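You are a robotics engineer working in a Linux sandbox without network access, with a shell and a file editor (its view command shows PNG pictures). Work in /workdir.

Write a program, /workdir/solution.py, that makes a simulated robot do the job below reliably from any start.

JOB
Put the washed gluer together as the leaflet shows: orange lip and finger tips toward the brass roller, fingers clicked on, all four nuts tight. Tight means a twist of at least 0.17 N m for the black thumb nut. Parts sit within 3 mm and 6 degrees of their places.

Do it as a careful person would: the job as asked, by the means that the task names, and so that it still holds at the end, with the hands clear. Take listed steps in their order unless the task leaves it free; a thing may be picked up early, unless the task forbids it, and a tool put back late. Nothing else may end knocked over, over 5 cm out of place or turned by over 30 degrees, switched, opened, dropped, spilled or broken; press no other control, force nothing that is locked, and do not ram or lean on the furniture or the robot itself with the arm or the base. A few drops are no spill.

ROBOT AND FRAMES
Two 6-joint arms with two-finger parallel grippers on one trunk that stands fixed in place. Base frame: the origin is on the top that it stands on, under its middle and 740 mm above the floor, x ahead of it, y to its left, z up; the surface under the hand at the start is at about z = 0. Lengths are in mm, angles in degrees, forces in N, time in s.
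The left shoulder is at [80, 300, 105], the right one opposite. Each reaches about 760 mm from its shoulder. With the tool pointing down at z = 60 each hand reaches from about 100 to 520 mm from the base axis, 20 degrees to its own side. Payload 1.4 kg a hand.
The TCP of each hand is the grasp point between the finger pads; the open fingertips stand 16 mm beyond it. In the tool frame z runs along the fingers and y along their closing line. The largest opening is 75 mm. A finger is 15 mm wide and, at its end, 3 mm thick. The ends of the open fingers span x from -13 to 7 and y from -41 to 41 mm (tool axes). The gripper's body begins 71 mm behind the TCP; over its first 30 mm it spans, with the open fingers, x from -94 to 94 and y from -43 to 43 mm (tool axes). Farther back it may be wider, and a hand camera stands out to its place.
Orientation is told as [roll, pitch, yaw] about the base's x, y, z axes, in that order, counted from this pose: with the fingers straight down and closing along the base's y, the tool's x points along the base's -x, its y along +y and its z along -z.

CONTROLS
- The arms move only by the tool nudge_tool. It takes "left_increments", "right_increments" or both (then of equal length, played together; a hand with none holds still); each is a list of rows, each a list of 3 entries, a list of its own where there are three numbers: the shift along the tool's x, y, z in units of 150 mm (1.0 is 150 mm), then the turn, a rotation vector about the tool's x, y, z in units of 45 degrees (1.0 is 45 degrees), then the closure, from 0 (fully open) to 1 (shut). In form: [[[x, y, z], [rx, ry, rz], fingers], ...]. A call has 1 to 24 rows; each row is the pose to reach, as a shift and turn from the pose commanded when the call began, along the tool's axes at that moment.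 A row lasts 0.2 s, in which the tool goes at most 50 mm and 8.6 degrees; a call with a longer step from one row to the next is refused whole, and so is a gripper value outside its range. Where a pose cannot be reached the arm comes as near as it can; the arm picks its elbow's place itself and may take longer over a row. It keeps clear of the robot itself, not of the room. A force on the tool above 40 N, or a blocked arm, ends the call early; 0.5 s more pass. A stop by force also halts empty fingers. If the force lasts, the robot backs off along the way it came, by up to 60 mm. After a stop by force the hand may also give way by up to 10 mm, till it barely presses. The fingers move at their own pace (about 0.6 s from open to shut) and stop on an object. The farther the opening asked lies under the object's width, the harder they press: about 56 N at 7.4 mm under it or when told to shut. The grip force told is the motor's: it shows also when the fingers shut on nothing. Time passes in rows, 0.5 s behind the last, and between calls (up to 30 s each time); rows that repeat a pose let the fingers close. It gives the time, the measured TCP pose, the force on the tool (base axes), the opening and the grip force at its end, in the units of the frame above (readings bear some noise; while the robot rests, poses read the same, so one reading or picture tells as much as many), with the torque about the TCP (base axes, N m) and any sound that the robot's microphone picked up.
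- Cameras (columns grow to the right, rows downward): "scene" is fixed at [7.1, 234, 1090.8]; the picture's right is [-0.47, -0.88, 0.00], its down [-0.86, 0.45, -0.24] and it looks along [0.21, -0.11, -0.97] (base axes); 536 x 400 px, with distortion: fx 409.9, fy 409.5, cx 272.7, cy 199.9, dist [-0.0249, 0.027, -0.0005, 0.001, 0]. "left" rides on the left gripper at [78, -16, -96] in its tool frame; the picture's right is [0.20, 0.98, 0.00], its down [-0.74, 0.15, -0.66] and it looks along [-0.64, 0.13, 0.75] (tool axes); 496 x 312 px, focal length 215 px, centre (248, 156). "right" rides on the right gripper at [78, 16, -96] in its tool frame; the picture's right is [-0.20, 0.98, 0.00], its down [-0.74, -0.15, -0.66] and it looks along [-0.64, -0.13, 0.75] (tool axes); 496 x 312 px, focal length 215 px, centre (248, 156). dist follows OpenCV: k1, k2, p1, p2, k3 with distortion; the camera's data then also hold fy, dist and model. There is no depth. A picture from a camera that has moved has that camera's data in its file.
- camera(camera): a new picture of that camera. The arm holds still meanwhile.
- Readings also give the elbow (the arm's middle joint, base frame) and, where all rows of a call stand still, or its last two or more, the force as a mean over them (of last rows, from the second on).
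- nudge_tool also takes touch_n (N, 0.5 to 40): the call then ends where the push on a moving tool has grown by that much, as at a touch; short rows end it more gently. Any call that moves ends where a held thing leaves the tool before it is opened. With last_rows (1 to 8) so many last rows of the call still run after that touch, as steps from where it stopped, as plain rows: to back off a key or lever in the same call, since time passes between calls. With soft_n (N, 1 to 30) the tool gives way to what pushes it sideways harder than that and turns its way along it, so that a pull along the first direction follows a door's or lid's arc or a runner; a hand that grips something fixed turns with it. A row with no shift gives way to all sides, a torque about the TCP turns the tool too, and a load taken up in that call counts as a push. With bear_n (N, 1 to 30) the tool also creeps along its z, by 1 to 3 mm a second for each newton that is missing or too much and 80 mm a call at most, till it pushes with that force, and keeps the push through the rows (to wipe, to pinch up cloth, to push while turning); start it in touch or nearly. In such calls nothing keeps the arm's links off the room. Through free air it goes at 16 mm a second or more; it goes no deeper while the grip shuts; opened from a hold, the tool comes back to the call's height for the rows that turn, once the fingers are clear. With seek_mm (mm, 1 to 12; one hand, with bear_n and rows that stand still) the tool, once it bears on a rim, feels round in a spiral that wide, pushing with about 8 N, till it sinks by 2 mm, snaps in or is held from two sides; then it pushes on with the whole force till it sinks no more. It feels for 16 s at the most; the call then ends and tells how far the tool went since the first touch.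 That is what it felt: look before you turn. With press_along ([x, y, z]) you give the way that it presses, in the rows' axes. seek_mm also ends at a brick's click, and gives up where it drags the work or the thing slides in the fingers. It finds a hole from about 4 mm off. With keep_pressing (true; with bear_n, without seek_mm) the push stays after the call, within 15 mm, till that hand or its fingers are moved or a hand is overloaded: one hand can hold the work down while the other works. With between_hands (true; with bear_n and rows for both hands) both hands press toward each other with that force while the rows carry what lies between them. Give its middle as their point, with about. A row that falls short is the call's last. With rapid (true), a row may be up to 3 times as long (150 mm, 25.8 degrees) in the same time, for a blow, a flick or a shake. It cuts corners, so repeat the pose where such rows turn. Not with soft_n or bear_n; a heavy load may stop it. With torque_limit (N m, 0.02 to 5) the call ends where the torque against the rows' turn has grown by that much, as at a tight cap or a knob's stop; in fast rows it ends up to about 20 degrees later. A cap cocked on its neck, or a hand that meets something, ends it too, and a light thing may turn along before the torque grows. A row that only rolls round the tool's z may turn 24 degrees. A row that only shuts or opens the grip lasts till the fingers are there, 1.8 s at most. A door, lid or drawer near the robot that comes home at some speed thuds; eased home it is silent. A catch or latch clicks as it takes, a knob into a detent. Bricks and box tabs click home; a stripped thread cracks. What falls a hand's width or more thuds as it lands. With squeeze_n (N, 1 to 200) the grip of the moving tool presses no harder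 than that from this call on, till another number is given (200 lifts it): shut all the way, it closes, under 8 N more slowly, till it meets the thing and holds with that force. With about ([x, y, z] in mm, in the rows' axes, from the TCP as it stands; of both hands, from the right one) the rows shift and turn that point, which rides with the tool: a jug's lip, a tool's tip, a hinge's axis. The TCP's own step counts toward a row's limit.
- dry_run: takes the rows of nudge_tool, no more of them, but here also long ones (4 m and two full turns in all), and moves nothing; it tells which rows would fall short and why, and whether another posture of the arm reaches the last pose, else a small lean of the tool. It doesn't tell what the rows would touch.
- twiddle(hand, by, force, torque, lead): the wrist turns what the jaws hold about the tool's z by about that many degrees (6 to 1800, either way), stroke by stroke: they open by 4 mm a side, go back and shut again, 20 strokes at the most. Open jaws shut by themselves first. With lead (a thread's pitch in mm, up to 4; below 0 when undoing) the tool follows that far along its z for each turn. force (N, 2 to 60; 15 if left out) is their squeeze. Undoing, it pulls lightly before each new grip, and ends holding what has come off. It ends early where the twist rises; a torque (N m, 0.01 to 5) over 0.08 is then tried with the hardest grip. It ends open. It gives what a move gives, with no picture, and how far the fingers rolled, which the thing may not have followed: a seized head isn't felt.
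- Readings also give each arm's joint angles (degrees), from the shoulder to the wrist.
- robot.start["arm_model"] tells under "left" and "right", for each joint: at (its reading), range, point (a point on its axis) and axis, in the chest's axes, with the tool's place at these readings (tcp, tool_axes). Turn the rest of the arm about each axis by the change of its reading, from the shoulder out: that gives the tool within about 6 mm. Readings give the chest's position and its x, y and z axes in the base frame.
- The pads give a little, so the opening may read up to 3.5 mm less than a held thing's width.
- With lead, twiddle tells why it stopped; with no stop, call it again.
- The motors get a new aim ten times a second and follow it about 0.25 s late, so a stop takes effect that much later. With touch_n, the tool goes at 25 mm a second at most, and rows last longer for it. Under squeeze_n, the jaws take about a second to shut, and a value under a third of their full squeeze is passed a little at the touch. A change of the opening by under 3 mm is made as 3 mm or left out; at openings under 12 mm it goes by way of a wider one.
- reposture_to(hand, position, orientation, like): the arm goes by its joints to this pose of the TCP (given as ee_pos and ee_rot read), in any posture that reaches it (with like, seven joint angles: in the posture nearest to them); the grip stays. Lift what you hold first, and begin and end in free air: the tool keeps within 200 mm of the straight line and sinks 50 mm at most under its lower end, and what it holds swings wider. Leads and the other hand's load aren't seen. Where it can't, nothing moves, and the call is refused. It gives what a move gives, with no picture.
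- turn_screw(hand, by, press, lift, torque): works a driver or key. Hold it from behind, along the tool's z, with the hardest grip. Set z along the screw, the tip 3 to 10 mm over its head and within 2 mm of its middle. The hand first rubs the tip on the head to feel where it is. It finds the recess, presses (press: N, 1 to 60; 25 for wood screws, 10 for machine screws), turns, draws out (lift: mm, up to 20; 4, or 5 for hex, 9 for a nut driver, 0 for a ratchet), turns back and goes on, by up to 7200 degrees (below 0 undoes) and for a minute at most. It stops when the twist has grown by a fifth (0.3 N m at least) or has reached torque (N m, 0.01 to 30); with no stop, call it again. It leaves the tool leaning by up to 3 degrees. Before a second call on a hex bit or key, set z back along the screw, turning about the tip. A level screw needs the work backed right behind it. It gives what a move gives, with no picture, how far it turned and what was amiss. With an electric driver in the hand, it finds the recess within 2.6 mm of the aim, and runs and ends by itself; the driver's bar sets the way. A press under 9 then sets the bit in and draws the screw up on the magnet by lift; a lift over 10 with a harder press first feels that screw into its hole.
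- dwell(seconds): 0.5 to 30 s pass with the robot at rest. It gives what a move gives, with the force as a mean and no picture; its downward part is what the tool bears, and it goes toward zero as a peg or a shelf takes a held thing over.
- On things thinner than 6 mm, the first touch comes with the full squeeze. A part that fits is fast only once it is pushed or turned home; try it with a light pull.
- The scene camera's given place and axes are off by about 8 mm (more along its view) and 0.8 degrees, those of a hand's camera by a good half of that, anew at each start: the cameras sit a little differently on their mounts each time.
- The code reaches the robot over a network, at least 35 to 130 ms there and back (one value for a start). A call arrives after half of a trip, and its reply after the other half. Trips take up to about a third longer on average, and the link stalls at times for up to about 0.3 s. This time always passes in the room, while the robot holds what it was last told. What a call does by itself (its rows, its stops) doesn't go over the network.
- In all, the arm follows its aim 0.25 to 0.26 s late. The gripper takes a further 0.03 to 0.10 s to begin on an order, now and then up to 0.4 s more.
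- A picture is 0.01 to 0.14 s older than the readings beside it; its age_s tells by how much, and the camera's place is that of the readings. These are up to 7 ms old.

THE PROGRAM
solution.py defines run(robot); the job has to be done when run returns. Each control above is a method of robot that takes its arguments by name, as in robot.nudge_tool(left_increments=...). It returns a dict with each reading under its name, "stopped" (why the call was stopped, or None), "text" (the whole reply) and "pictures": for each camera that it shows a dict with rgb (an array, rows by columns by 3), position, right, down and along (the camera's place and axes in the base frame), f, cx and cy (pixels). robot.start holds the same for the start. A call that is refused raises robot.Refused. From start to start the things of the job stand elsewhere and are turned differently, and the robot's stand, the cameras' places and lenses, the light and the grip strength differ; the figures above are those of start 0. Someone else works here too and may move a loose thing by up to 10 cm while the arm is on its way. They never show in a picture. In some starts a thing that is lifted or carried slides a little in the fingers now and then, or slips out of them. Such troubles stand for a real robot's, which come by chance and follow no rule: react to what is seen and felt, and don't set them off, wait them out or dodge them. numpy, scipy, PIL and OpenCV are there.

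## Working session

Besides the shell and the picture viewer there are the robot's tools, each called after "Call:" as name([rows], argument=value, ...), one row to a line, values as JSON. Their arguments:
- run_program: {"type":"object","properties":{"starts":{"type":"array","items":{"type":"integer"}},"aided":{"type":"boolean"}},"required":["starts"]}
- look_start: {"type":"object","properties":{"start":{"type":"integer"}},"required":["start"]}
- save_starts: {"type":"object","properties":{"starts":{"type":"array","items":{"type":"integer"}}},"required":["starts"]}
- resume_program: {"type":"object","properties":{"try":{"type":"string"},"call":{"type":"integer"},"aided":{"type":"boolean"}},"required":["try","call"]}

Start 0 reads:
clock: 0.0
left_ee_pos: [395.2, 296.3, 110.3]
left_ee_rot: [-0.4, 1.5, 0.1]
left_wrist_force: [0.6, -0.6, 0.5]
left_torque: [-0.03, 0.02, -0.02]
left_opening: 74.9
left_finger_force: 0.0
left_joint angles: [0.4, 25.4, 0.0, 77.0, 79.1, 89.6, 0.4]
left_elbow: [193.1, 298.8, 343.0]
right_ee_pos: [400.4, -295.9, 116.3]
right_ee_rot: [0.4, 1.3, 0.1]
right_wrist_force: [-0.6, 0.2, -0.1]
right_torque: [0.01, -0.03, 0.01]
right_opening: 74.9
right_finger_force: 0.1
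right_joint angles: [0.4, 26.6, 0.0, 73.9, 80.8, 89.6, 0.4]
right_elbow: [197.8, -299.0, 341.0]
chest position: [0.1, 0.2, 105.1]
chest axes: [[1.0, 0.0, 0.0], [0.0, 1.0, 0.0], [0.0, 0.0, 1.0]]
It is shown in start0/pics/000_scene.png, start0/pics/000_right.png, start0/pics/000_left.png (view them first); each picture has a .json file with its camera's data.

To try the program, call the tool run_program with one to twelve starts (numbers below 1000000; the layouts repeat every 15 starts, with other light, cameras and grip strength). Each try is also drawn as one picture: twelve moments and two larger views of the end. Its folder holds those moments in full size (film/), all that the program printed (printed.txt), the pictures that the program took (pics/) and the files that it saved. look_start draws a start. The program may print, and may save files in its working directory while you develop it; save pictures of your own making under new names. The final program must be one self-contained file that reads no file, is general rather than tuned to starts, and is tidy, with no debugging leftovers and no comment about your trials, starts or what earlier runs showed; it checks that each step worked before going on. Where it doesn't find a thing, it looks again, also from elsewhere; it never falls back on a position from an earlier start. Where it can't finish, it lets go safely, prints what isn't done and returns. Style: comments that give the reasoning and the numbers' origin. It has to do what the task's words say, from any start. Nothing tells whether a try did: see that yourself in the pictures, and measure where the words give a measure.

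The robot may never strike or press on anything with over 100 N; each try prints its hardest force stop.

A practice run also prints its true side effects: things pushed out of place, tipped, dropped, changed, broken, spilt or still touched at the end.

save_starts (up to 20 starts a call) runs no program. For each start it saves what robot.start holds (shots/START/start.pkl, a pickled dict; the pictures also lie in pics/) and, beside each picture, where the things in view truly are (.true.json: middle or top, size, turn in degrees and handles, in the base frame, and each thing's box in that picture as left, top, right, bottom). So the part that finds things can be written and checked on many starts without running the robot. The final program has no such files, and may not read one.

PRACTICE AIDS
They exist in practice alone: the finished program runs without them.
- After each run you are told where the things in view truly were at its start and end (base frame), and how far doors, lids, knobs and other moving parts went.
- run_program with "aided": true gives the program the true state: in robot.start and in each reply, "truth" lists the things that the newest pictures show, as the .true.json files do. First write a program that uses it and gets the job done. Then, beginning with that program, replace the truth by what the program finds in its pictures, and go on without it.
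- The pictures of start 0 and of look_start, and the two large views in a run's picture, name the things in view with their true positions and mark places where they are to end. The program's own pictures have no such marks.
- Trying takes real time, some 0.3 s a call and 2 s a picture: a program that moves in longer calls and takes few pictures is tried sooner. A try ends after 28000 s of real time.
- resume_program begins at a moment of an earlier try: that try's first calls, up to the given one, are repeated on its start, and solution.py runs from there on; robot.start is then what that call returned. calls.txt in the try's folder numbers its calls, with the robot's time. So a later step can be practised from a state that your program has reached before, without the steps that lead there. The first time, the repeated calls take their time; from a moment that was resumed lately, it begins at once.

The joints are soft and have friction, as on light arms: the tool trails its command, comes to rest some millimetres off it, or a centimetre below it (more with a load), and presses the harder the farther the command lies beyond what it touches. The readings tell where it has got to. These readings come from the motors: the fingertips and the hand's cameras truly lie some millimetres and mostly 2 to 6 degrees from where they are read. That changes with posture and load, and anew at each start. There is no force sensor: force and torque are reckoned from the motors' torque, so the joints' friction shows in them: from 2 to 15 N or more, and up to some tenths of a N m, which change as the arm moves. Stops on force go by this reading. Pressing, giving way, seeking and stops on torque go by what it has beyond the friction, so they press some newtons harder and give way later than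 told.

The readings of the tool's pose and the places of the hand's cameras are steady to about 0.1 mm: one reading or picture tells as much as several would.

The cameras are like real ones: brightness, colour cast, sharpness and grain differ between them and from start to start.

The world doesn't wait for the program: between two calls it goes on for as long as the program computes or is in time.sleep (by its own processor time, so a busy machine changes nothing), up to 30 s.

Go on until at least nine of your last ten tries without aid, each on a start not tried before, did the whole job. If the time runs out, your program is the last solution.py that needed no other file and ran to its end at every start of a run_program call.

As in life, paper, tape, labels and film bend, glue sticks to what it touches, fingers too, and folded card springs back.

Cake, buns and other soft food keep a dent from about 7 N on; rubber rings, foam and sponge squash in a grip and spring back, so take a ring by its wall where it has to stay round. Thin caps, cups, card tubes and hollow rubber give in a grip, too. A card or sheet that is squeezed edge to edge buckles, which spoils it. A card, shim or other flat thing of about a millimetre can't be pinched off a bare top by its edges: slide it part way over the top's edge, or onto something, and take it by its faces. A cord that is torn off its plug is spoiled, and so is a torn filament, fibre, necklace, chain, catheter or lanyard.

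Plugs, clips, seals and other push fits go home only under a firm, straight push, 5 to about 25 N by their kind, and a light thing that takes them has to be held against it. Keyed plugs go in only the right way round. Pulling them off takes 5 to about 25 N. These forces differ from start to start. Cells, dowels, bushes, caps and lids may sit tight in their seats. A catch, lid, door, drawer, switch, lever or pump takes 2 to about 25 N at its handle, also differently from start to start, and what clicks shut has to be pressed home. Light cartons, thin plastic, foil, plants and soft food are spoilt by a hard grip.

```bash
cd /workdir; ls -laR . | head -50; for f in start0/pics/*.json; do echo $f; cat $f; echo; done; nproc; free -g; python3 -c "import cv2, scipy, numpy; print(cv2.__version__, scipy.__version__, numpy.__version__)"; pip list 2>/dev/null
```

```text
.:
total 16
drwxr-xr-x  4 agent agent 4096 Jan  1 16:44 .
drwxr-xr-x 22 root  root  4096 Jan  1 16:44 ..
drwxr-xr-x  2 agent agent 4096 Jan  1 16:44 pics
drwxr-xr-x  3 agent agent 4096 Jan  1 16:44 start0

./pics:
total 8
drwxr-xr-x 2 agent agent 4096 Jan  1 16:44 .
drwxr-xr-x 4 agent agent 4096 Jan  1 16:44 ..

./start0:
total 12
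drwxr-xr-x 3 agent agent 4096 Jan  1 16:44 .
drwxr-xr-x 4 agent agent 4096 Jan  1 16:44 ..
drwxr-xr-x 2 agent agent 4096 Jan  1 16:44 pics

./start0/pics:
total 748
drwxr-xr-x 2 agent agent   4096 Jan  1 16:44 .
drwxr-xr-x 3 agent agent   4096 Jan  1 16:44 ..
-rw-r--r-- 1 agent agent    195 Jan  1  1970 000_left.json
-rw-r--r-- 1 agent agent 205475 Jan  1  1970 000_left.png
-rw-r--r-- 1 agent agent    197 Jan  1  1970 000_right.json
-rw-r--r-- 1 agent agent 166676 Jan  1  1970 000_right.png
-rw-r--r-- 1 agent agent    269 Jan  1  1970 000_scene.json
-rw-r--r-- 1 agent agent 365901 Jan  1  1970 000_scene.png
start0/pics/000_left.json
{"position": [319.8, 280.5, 209.6], "right": [-0.2046, 0.9788, -0.0016], "down": [0.7552, 0.159, 0.6359], "along": [0.6227, 0.1289, -0.7719], "f": 214.9, "cx": 248.0, "cy": 156.0, "age_s": 0.031}
start0/pics/000_right.json
{"position": [323.2, -280.2, 215.2], "right": [0.2019, 0.9794, 0.0021], "down": [0.7537, -0.1566, 0.6382], "along": [0.6254, -0.1272, -0.7698], "f": 214.9, "cx": 248.0, "cy": 156.0, "age_s": 0.043}
start0/pics/000_scene.json
{"position": [7.1, 234.0, 1090.8], "right": [-0.4671, -0.8842, 0.0], "down": [-0.8593, 0.454, -0.2356], "along": [0.2083, -0.11, -0.9719], "f": 409.9, "cx": 272.7, "cy": 199.9, "fy": 409.5, "dist": [-0.0249, 0.027, -0.0005, 0.001, 0], "model": "radial", "age_s": 0.041}
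2
               total        used        free      shared  buff/cache   available
Mem:               3           0           3           0           0           3
Swap:              0           0           0
4.12.0 1.16.1 2.3.5
```

View /workdir/start0/pics/000_scene.png

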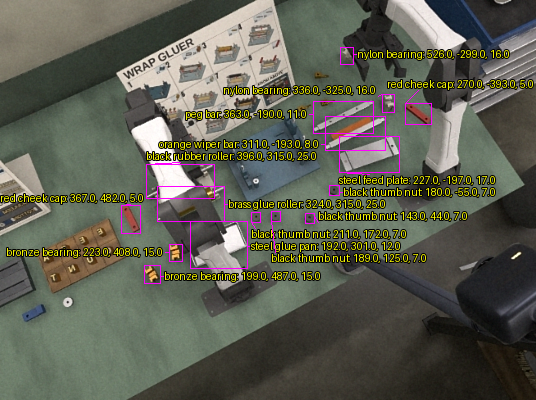

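View /workdir/start0/pics/000_left.png

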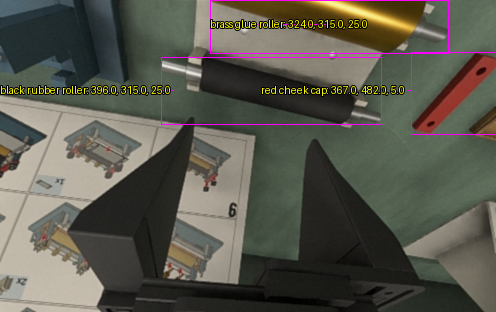

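View /workdir/start0/pics/000_right.png

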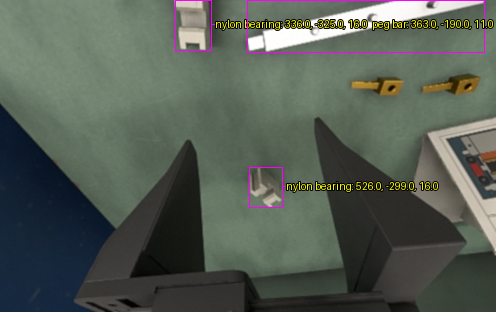

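Call:
save_starts(starts=[0,1,2,3,4,5,6,7,8,9,10,11,12,13,14])

```text
shots/0: start.pkl, pics/000_scene.true.json, pics/000_right.true.json, pics/000_left.true.json
shots/1: start.pkl, pics/000_scene.true.json, pics/000_right.true.json, pics/000_left.true.json
shots/2: start.pkl, pics/000_scene.true.json, pics/000_right.true.json, pics/000_left.true.json
shots/3: start.pkl, pics/000_scene.true.json, pics/000_right.true.json, pics/000_left.true.json
shots/4: start.pkl, pics/000_scene.true.json, pics/000_right.true.json, pics/000_left.true.json
shots/5: start.pkl, pics/000_scene.true.json, pics/000_right.true.json, pics/000_left.true.json
shots/6: start.pkl, pics/000_scene.true.json, pics/000_right.true.json, pics/000_left.true.json
shots/7: start.pkl, pics/000_scene.true.json, pics/000_right.true.json, pics/000_left.true.json
shots/8: start.pkl, pics/000_scene.true.json, pics/000_right.true.json, pics/000_left.true.json
shots/9: start.pkl, pics/000_scene.true.json, pics/000_right.true.json, pics/000_left.true.json
shots/10: start.pkl, pics/000_scene.true.json, pics/000_right.true.json, pics/000_left.true.json
shots/11: start.pkl, pics/000_scene.true.json, pics/000_right.true.json, pics/000_left.true.json
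shots/12: start.pkl, pics/000_scene.true.json, pics/000_right.true.json, pics/000_left.true.json
shots/13: start.pkl, pics/000_scene.true.json, pics/000_right.true.json, pics/000_left.true.json
shots/14: start.pkl, pics/000_scene.true.json, pics/000_right.true.json, pics/000_left.true.json
```

Call:
look_start(start=1)

```text
clock: 0.0
left_ee_pos: [396.8, 296.2, 119.6]
left_ee_rot: [-0.3, 1.4, 0.0]
left_wrist_force: [-0.1, -0.6, 0.3]
left_torque: [0.01, -0.04, 0.0]
left_opening: 74.9
left_finger_force: 0.1
left_joint angles: [0.4, 25.8, 0.0, 74.3, 81.3, 89.6, 0.4]
left_elbow: [195.0, 299.0, 343.0]
right_ee_pos: [397.8, -296.3, 125.8]
right_ee_rot: [0.4, 1.8, -0.1]
right_wrist_force: [-0.1, -0.2, 0.7]
right_torque: [-0.01, -0.03, 0.01]
right_opening: 74.9
right_finger_force: 0.0
right_joint angles: [0.4, 26.6, 0.0, 71.8, 83.4, 89.6, 0.4]
right_elbow: [197.9, -298.9, 341.0]
chest position: [0.1, -0.2, 104.9]
chest axes: [[1.0, 0.0, 0.0], [0.0, 1.0, 0.0], [0.0, 0.0, 1.0]]
pictures: runs/002_start1/pics/000_scene.png, runs/002_start1/pics/000_right.png, runs/002_start1/pics/000_left.png
```

```bash
cd /workdir; ls -R shots/0; cat shots/0/pics/000_scene.true.json; python3 -c "
import pickle
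d=pickle.load(open('shots/0/start.pkl','rb'))
for k,v in d.items():
    if k=='pictures':
        for c,p in v.items(): print(c,{a:(b if a!='rgb' else b.shape) for a,b in p.items()})
    else: print(k,repr(v))
"
```

```text
shots/0:
pics
start.pkl

shots/0/pics:
000_left.json
000_left.png
000_left.true.json
000_right.json
000_right.png
000_right.true.json
000_scene.json
000_scene.png
000_scene.true.json
{"time_s": 0.0, "things": [{"name": "bronze bearing", "centre": [223.0, 408.0, 15.0], "size": [19.0, 38.0, 30.0], "yaw": -103.0, "tilt": 0, "foot_top_z": [0.0, 30.0], "box": [169, 244, 182, 261]}, {"name": "nylon bearing", "centre": [336.0, -325.0, 16.0], "size": [19.0, 38.0, 32.0], "yaw": -104.0, "tilt": 0, "foot_top_z": [0.0, 32.0], "box": [382, 94, 394, 112]}, {"name": "red cheek cap", "centre": [367.0, 482.0, 5.0], "size": [18.0, 78.0, 10.0], "yaw": -88.0, "tilt": 0, "foot_top_z": [0.0, 10.0], "box": [121, 205, 140, 233]}, {"name": "bronze bearing", "centre": [199.0, 487.0, 15.0], "size": [19.0, 38.0, 30.0], "yaw": -83.0, "tilt": 0, "foot_top_z": [0.0, 30.0], "box": [144, 265, 160, 283]}, {"name": "nylon bearing", "centre": [526.0, -299.0, 16.0], "size": [19.0, 38.0, 32.0], "yaw": -58.0, "tilt": 0, "foot_top_z": [0.0, 32.0], "box": [340, 47, 353, 64]}, {"name": "red cheek cap", "centre": [270.0, -393.0, 5.0], "size": [18.0, 78.0, 10.0], "yaw": -69.0, "tilt": 0, "foot_top_z": [0.0, 10.0], "box": [405, 103, 431, 124]}, {"name": "steel glue pan", "centre": [192.0, 301.0, 12.0], "size": [148.0, 76.0, 24.0], "yaw": -95.0, "tilt": 0, "foot_top_z": [0.0, 24.0], "box": [190, 221, 247, 268]}, {"name": "brass glue roller", "centre": [324.0, 315.0, 25.0], "size": [200.0, 40.0, 40.0], "yaw": -90.0, "tilt": 4, "foot_top_z": [4.0, 46.0], "box": [157, 186, 224, 221]}, {"name": "black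 rubber roller", "centre": [396.0, 315.0, 25.0], "size": [200.0, 28.0, 28.0], "yaw": -90.0, "tilt": 4, "foot_top_z": [10.0, 40.0], "box": [146, 164, 214, 198]}, {"name": "orange wiper bar", "centre": [311.0, -193.0, 8.0], "size": [196.0, 37.0, 16.0], "yaw": -90.0, "tilt": 0, "foot_top_z": [0.0, 16.0], "box": [325, 116, 385, 150]}, {"name": "peg bar", "centre": [363.0, -190.0, 11.0], "size": [196.0, 16.0, 22.0], "yaw": -90.0, "tilt": 0, "foot_top_z": [0.0, 23.0], "box": [313, 101, 373, 133]}, {"name": "steel feed plate", "centre": [227.0, -197.0, 17.0], "size": [164.0, 56.0, 14.0], "yaw": -98.0, "tilt": 0, "foot_top_z": [10.0, 24.0], "box": [339, 136, 399, 172]}, {"name": "black thumb nut", "centre": [143.0, 44.0, 7.0], "size": [25.0, 24.0, 13.0], "yaw": -118.0, "tilt": 0, "foot_top_z": [0.0, 13.0], "box": [305, 213, 314, 223]}, {"name": "black thumb nut", "centre": [211.0, 172.0, 7.0], "size": [25.0, 24.0, 13.0], "yaw": -89.0, "tilt": 0, "foot_top_z": [0.0, 13.0], "box": [251, 212, 260, 222]}, {"name": "black thumb nut", "centre": [189.0, 125.0, 7.0], "size": [25.0, 24.0, 13.0], "yaw": -77.0, "tilt": 0, "foot_top_z": [0.0, 13.0], "box": [271, 211, 280, 221]}, {"name": "black thumb nut", "centre": [180.0, -55.0, 7.0], "size": [25.0, 24.0, 13.0], "yaw": -85.0, "tilt": 0, "foot_top_z": [0.0, 13.0], "box": [329, 185, 339, 195]}]}stopped None
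text 'clock: 0.0\nleft_ee_pos: [395.2, 296.3, 110.3]\nleft_ee_rot: [-0.4, 1.5, 0.1]\nleft_wrist_force: [0.6, -0.6, 0.5]\nleft_torque: [-0.03, 0.02, -0.02]\nleft_opening: 74.9\nleft_finger_force: 0.0\nleft_joint angles: [0.4, 25.4, 0.0, 77.0, 79.1, 89.6, 0.4]\nleft_elbow: [193.1, 298.8, 343.0]\nright_ee_pos: [400.4, -295.9, 116.3]\nright_ee_rot: [0.4, 1.3, 0.1]\nright_wrist_force: [-0.6, 0.2, -0.1]\nright_torque: [0.01, -0.03, 0.01]\nright_opening: 74.9\nright_finger_force: 0.1\nright_joint angles: [0.4, 26.6, 0.0, 73.9, 80.8, 89.6, 0.4]\nright_elbow: [197.8, -299.0, 341.0]\nchest position: [0.1, 0.2, 105.1]\nchest axes: [[1.0, 0.0, 0.0], [0.0, 1.0, 0.0], [0.0, 0.0, 1.0]]'
clock 0.0
left_ee_pos [395.2, 296.3, 110.3]
left_ee_rot [-0.4, 1.5, 0.1]
left_wrist_force [0.6, -0.6, 0.5]
left_torque [-0.03, 0.02, -0.02]
left_opening 74.9
left_finger_force 0.0
left_joint angles [0.4, 25.4, 0.0, 77.0, 79.1, 89.6, 0.4]
left_elbow [193.1, 298.8, 343.0]
right_ee_pos [400.4, -295.9, 116.3]
right_ee_rot [0.4, 1.3, 0.1]
right_wrist_force [-0.6, 0.2, -0.1]
right_torque [0.01, -0.03, 0.01]
right_opening 74.9
right_finger_force 0.1
right_joint angles [0.4, 26.6, 0.0, 73.9, 80.8, 89.6, 0.4]
right_elbow [197.8, -299.0, 341.0]
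chest position [0.1, 0.2, 105.1]
chest axes [[1.0, 0.0, 0.0], [0.0, 1.0, 0.0], [0.0, 0.0, 1.0]]
scene {'position': array([   7.1,  234. , 1090.8]), 'right': array([-0.4671, -0.8842,  0.    ]), 'down': array([-0.8593,  0.454 , -0.2356]), 'along': array([ 0.2083, -0.11  , -0.9719]), 'f': 409.9, 'cx': 272.7, 'cy': 199.9, 'fy': 409.5, 'dist': array([-0.0249,  0.027 , -0.0005,  0.001 ,  0.    ]), 'model': 'radial', 'age_s': 0.041, 'rgb': (400, 536, 3)}
right {'position': array([ 323.2, -280.2,  215.2]), 'right': array([0.2019, 0.9794, 0.0021]), 'down': array([ 0.7537, -0.1566,  0.6382]), 'along': array([ 0.6254, -0.1272, -0.7698]), 'f': 214.9, 'cx': 248.0, 'cy': 156.0, 'age_s': 0.043, 'rgb': (312, 496, 3)}
left {'position': array([319.8, 280.5, 209.6]), 'right': array([-0.2046,  0.9788, -0.0016]), 'down': array([0.7552, 0.159 , 0.6359]), 'along': array([ 0.6227,  0.1289, -0.7719]), 'f': 214.9, 'cx': 248.0, 'cy': 156.0, 'age_s': 0.031, 'rgb': (312, 496, 3)}
arm_model {'left': {'at': [0.35, 25.43, 0.0, 76.95, 79.14, 89.55, 0.45], 'range': [[-148.0, 173.0], [-88.0, 118.0], [0.0, 0.0], [2.0, 175.0], [-88.0, 88.0], [2.0, 178.0], [-118.0, 118.0]], 'point': [[60.0, 300.0, -40.9], [80.0, 299.9, 0.0], [80.0, 299.9, 0.0], [193.3, 299.2, 238.5], [445.5, 297.6, 244.6], [483.0, 297.4, 169.5], [442.6, 297.4, 135.3]], 'axis': [[0.0, 0.0, -1.0], [0.0062, 1.0, 0.0], [0.0, 0.0, 0.0], [0.0062, 1.0, 0.0], [0.0062, 1.0, 0.0], [0.9996, -0.0062, -0.0264], [0.0264, 0.0077, 0.9996]], 'slides': [False, False, False, False, False, False, False], 'tcp': [395.2, 296.3, 5.5], 'tool_axes': [[-0.9997, -0.0016, 0.0265], [-0.0018, 1.0, -0.0076], [-0.0264, -0.0077, -0.9996]]}, 'right': {'at': [0.45, 26.62, 0.0, 73.88, 80.84, 89.63, 0.37], 'range': [[-148.0, 173.0], [-88.0, 118.0], [0.0, 0.0], [2.0, 175.0], [-88.0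, 88.0], [2.0, 178.0], [-118.0, 118.0]], 'point': [[60.0, -300.0, -40.9], [80.0, -299.8, 0.0], [80.0, -299.8, 0.0], [198.3, -298.9, 236.1], [450.1, -296.9, 250.4], [487.9, -296.7, 175.5], [447.5, -296.7, 141.1]], 'axis': [[0.0, 0.0, 1.0], [-0.0078, 1.0, 0.0], [0.0, 0.0, 0.0], [-0.0078, 1.0, 0.0], [-0.0078, 1.0, 0.0], [-0.9997, -0.0078, 0.0233], [-0.0233, 0.0062, -0.9997]], 'slides': [False, False, False, False, False, False, False], 'tcp': [400.5, -296.0, 11.2], 'tool_axes': [[-0.9997, -0.0014, 0.0233], [-0.0013, 1.0, 0.0062], [-0.0233, 0.0062, -0.9997]]}}
```

View /workdir/runs/002_start1/pics/000_scene.png

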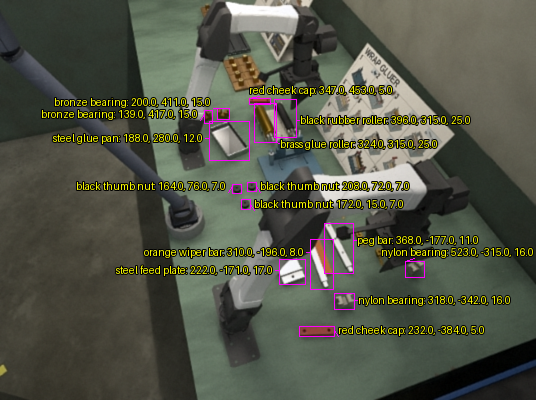

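```bash
cd /workdir; mkdir -p v; cat > ld.py <<'E'
import pickle, json, numpy as np, cv2
def start(i): return pickle.load(open(f'/workdir/shots/{i}/start.pkl','rb'))
def truth(i):
    T={}
    out=[]
    for c in ('scene','left','right'):
        for t in json.load(open(f'/workdir/shots/{i}/pics/000_{c}.true.json'))['things']:
            k=(t['name'],tuple(t['centre']))
            if k not in T: T[k]=1; out.append(t)
    return out
def save(n,rgb): cv2.imwrite(f'/workdir/v/{n}.png',np.ascontiguousarray(rgb[...,::-1]))
E
python3 -c "
from ld import *
for k in range(0,15,4):
    ims=[start(i)['pictures']['scene']['rgb'] for i in range(k,min(k+4,15))]
    while len(ims)<4: ims.append(ims[0]*0)
    m=np.vstack([np.hstack(ims[:2]),np.hstack(ims[2:])])
    save(f'm{k}',cv2.resize(m,None,fx=1.7,fy=1.7,interpolation=cv2.INTER_CUBIC))
for i in range(15):
    p=start(i)['pictures']['scene']
    print(i,p['position'],p['along'],p['f'],p['rgb'].shape, start(i)['pictures']['left']['f'],start(i)['pictures']['left']['rgb'].shape)
for i in range(15):
    print(i)
    print('; '.join(f\"{t['name'].split()[0]} {t['name'].split()[-1]} {[int(x) for x in t['centre']]} {int(t['yaw'])}\" for t in sorted(truth(i),key=lambda t:t['name'])))
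"; which gcc g++ cc; python3 -V; python3 -c "import mujoco"; python3 -c "import matplotlib"; python3 -c "import numba"
```

```text
0 [   7.1  234.  1090.8] [ 0.2083 -0.11   -0.9719] 409.9 (400, 536, 3) 214.9 (312, 496, 3)
1 [  54.7 -601.   851.8] [ 0.1941  0.584  -0.7882] 363.8 (400, 536, 3) 214.9 (312, 496, 3)
2 [ -79.7  164.6 1064.7] [ 0.2564 -0.1092 -0.9604] 367.0 (400, 536, 3) 214.9 (312, 496, 3)
3 [-119.5  202.4 1068.5] [ 0.2896 -0.0831 -0.9535] 423.6 (400, 536, 3) 214.9 (312, 496, 3)
4 [ -75.6  120.8 1086. ] [ 0.3088 -0.0276 -0.9507] 463.3 (400, 536, 3) 214.9 (312, 496, 3)
5 [  64.9  378.1 1053.4] [ 0.1777 -0.2812 -0.9431] 436.7 (400, 536, 3) 214.9 (312, 496, 3)
6 [-293.3 1041.6  842.2] [ 0.4594 -0.6822 -0.5688] 519.3 (400, 536, 3) 214.9 (312, 496, 3)
7 [-157.5   96.3 1421.7] [ 0.3053  0.0018 -0.9523] 519.3 (400, 536, 3) 214.9 (312, 496, 3)
8 [-113.1  323.5 1392.2] [ 0.2279 -0.1375 -0.9639] 506.1 (400, 536, 3) 214.9 (312, 496, 3)
9 [ -431.6 -1012.4   692.9] [ 0.4546  0.7699 -0.4479] 519.3 (400, 536, 3) 214.9 (312, 496, 3)
10 [ -11.8  124.7 1123.3] [ 0.1869 -0.026  -0.982 ] 423.8 (400, 536, 3) 214.9 (312, 496, 3)
11 [   9.5  127.7 1091.5] [ 0.2173 -0.0388 -0.9753] 496.0 (400, 536, 3) 214.9 (312, 496, 3)
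12 [ -20.4   89.  1080.5] [ 0.2491  0.0126 -0.9684] 416.1 (400, 536, 3) 214.9 (312, 496, 3)
13 [-190.9  404.1 1383.2] [ 0.2944 -0.1856 -0.9375] 519.3 (400, 536, 3) 214.9 (312, 496, 3)
14 [ -98.1  170.7 1051. ] [ 0.3611 -0.0774 -0.9293] 437.7 (400, 536, 3) 214.9 (312, 496, 3)
0
black roller [396, 315, 25] -90; black nut [143, 44, 7] -118; black nut [211, 172, 7] -89; black nut [189, 125, 7] -77; black nut [180, -55, 7] -85; brass roller [324, 315, 25] -90; bronze bearing [223, 408, 15] -103; bronze bearing [199, 487, 15] -83; nylon bearing [336, -325, 16] -104; nylon bearing [526, -299, 16] -58; orange bar [311, -193, 8] -90; peg bar [363, -190, 11] -90; red cap [367, 482, 5] -88; red cap [270, -393, 5] -69; steel plate [227, -197, 17] -98; steel pan [192, 301, 12] -95
1
black roller [396, 315, 25] -90; black nut [164, 76, 7] -91; black nut [208, 72, 7] -100; black nut [172, 15, 7] -82; brass roller [324, 315, 25] -90; brass finger [426, -97, 7] -14; bronze bearing [200, 411, 15] -117; bronze bearing [139, 417, 15] -73; nylon bearing [318, -342, 16] -95; nylon bearing [523, -315, 16] -73; orange bar [310, -196, 8] -93; peg bar [368, -177, 11] -89; red cap [347, 453, 5] -110; red cap [232, -384, 5] -106; steel plate [222, -171, 17] -88; steel pan [188, 280, 12] -78
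2
black roller [396, 315, 25] -90; black nut [146, 26, 7] -83; black nut [222, 115, 7] -98; black nut [194, 42, 7] -95; black nut [167, -49, 7] -99; brass roller [324, 315, 25] -90; bronze bearing [150, 425, 15] -115; bronze bearing [344, 494, 15] -79; nylon bearing [207, -353, 16] -62; nylon bearing [385, -317, 16] -52; orange bar [315, -179, 8] -91; peg bar [372, -180, 11] -94; red cap [234, 459, 5] -62; red cap [312, -396, 5] -91; steel plate [222, -163, 17] -96; steel pan [239, 284, 12] -95
3
black roller [396, 315, 25] -90; black nut [165, 55, 7] -77; black nut [193, 138, 7] -116; black nut [169, 10, 7] -85; black nut [219, -48, 7] -110; brass roller [324, 315, 25] -90; bronze bearing [162, 420, 15] -96; bronze bearing [223, 413, 15] -100; nylon bearing [225, -349, 16] -105; nylon bearing [484, -332, 16] -108; orange bar [302, -186, 8] -89; peg bar [350, -175, 11] -88; red cap [363, 474, 5] -59; red cap [225, -297, 5] -112; steel plate [233, -170, 17] -93; steel pan [214, 293, 12] -64
4
black roller [396, 315, 25] -90; black nut [166, 96, 7] -105; black nut [224, 163, 7] -93; black nut [186, 45, 7] -118; black nut [214, -57, 7] -74; brass roller [324, 315, 25] -90; brass finger [476, 19, 7] 17; bronze bearing [211, 504, 15] -67; nylon bearing [379, -282, 16] -79; nylon bearing [485, -356, 16] -68; orange bar [291, -208, 8] -91; peg bar [453, -208, 11] -92; red cap [294, 482, 5] -75; red cap [283, -390, 5] -108; steel plate [106, -103, 7] -85; steel pan [213, 280, 12] -98
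5
black roller [396, 315, 25] -90; black nut [210, 157, 7] -108; black nut [193, 94, 7] -121; black nut [166, 10, 7] -84; black nut [188, -40, 7] -78; brass roller [324, 315, 25] -90; brass finger [422, -103, 7] 20; bronze bearing [238, 463, 15] -93; nylon bearing [250, -260, 16] -93; nylon bearing [343, -364, 16] -80; orange bar [317, -196, 8] -88; peg bar [474, -126, 11] -86; red cap [412, 468, 5] -87; red cap [223, -363, 5] -98; steel plate [163, -164, 7] -81; steel pan [169, 277, 12] -89
6
black roller [396, 315, 25] -90; black nut [258, 235, 7] -98; black nut [167, 3, 7] -84; black nut [146, 58, 7] -80; brass roller [324, 315, 25] -90; brass finger [475, -103, 7] -14; bronze bearing [227, 400, 15] -100; bronze bearing [128, 450, 15] -110; nylon bearing [235, -351, 16] -98; nylon bearing [478, -227, 16] -64; orange bar [277, -195, 8] -95; peg bar [352, -207, 11] -84; red cap [428, 461, 5] -113; red cap [337, -398, 5] -76; steel plate [98, -108, 7] -93; steel pan [178, 269, 12] -94
7
black roller [396, 315, 25] -90; black nut [216, 164, 7] -84; black nut [177, 90, 7] -103; black nut [221, 79, 7] -87; black nut [159, -22, 7] -78; brass roller [324, 315, 25] -90; bronze bearing [248, 417, 15] -82; bronze bearing [276, 508, 15] -115; nylon bearing [237, -306, 16] -100; nylon bearing [429, -314, 16] -125; orange bar [276, -173, 8] -91; peg bar [338, -185, 11] -99; red cap [394, 479, 5] -65; red cap [370, -378, 5] -79; steel plate [155, -182, 7] -79; steel pan [202, 272, 12] -81
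8
black roller [396, 315, 25] -90; black nut [208, 167, 7] -63; black nut [195, 87, 7] -122; black nut [219, 38, 7] -89; black nut [146, 61, 7] -84; brass roller [324, 315, 25] -90; bronze bearing [184, 416, 15] -67; bronze bearing [261, 399, 15] -73; nylon bearing [279, -364, 16] -104; nylon bearing [425, -308, 16] -92; orange bar [295, -178, 8] -100; peg bar [366, -205, 11] -97; red cap [304, 494, 5] -105; red cap [161, -344, 5] -122; steel plate [158, -146, 7] -81; steel pan [203, 287, 12] -87
9
black roller [396, 315, 25] -90; black nut [148, 90, 7] -87; black nut [226, 155, 7] -94; black nut [191, 21, 7] -85; black nut [214, -33, 7] -79; brass roller [324, 315, 25] -90; bronze bearing [145, 412, 15] -74; bronze bearing [222, 430, 15] -88; nylon bearing [267, -333, 16] -80; nylon bearing [396, -264, 16] -101; orange bar [291, -188, 8] -95; peg bar [348, -185, 11] -89; red cap [429, 490, 5] -76; red cap [192, -362, 5] -122; steel plate [165, -184, 7] -87; steel pan [203, 287, 12] -98
10
black roller [396, 315, 25] -90; black nut [192, 171, 7] -78; black nut [179, 104, 7] -74; black nut [170, 34, 7] -70; black nut [217, -59, 7] -103; brass roller [324, 315, 25] -90; bronze bearing [142, 409, 15] -100; bronze bearing [244, 450, 15] -87; nylon bearing [329, -345, 16] -114; nylon bearing [470, -350, 16] -91; orange bar [312, -184, 8] -88; peg bar [379, -208, 11] -91; red cap [291, 498, 5] -104; red cap [197, -346, 5] -83; steel plate [233, -197, 17] -88; steel pan [202, 298, 12] -84
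11
black roller [396, 315, 25] -90; black nut [225, 179, 7] -108; black nut [170, 107, 7] -70; black nut [196, 45, 7] -93; black nut [198, -6, 7] -91; brass roller [324, 315, 25] -90; brass finger [416, -106, 7] 10; bronze bearing [143, 456, 15] -111; nylon bearing [319, -331, 16] -89; nylon bearing [460, -340, 16] -76; orange bar [317, -206, 8] -91; peg bar [369, -189, 11] -85; red cap [286, 482, 5] -64; red cap [335, -380, 5] -109; steel plate [227, -191, 17] -96; steel pan [205, 289, 12] -95
12
black roller [396, 315, 25] -90; black nut [148, 105, 7] -70; black nut [211, 127, 7] -80; black nut [187, 27, 7] -112; black nut [225, -85, 7] -77; brass roller [324, 315, 25] -90; bronze bearing [153, 417, 15] -62; bronze bearing [231, 488, 15] -79; nylon bearing [288, -325, 16] -75; nylon bearing [537, -261, 16] -99; orange bar [295, -189, 8] -85; peg bar [448, -201, 11] -87; red cap [316, 490, 5] -80; red cap [170, -327, 5] -110; steel plate [161, -142, 7] -86; steel pan [207, 294, 12] -90
13
black roller [396, 315, 25] -90; black nut [165, 162, 7] -113; black nut [194, 101, 7] -76; black nut [185, 29, 7] -108; black nut [219, -24, 7] -89; brass roller [324, 315, 25] -90; bronze bearing [166, 401, 15] -105; bronze bearing [364, 505, 15] -79; nylon bearing [293, -378, 16] -65; nylon bearing [490, -349, 16] -101; orange bar [303, -193, 8] -88; peg bar [357, -208, 11] -86; red cap [192, 479, 5] -122; red cap [176, -310, 5] -99; steel plate [143, -102, 7] -84; steel pan [202, 286, 12] -75
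14
black roller [396, 315, 25] -90; black nut [150, 89, 7] -104; black nut [197, 119, 7] -96; black nut [210, 19, 7] -117; black nut [180, -32, 7] -69; brass roller [324, 315, 25] -90; bronze bearing [254, 411, 15] -53; bronze bearing [212, 477, 15] -105; nylon bearing [340, -308, 16] -79; nylon bearing [475, -258, 16] -122; orange bar [296, -173, 8] -102; peg bar [370, -175, 11] -87; red cap [304, 474, 5] -118; red cap [165, -313, 5] -63; steel plate [145, -164, 7] -72; steel pan [176, 290, 12] -102
Python 3.13.15which: no gcc in (/usr/local/sbin:/usr/local/bin:/usr/sbin:/usr/bin:/sbin:/bin)
which: no g++ in (/usr/local/sbin:/usr/local/bin:/usr/sbin:/usr/bin:/sbin:/bin)
which: no cc in (/usr/local/sbin:/usr/local/bin:/usr/sbin:/usr/bin:/sbin:/bin)
Traceback (most recent call last):
  File "<string>", line 1, in <module>
    import matplotlib
ModuleNotFoundError: No module named 'matplotlib'
Traceback (most recent call last):
  File "<string>", line 1, in <module>
    import numba
ModuleNotFoundError: No module named 'numba'
```

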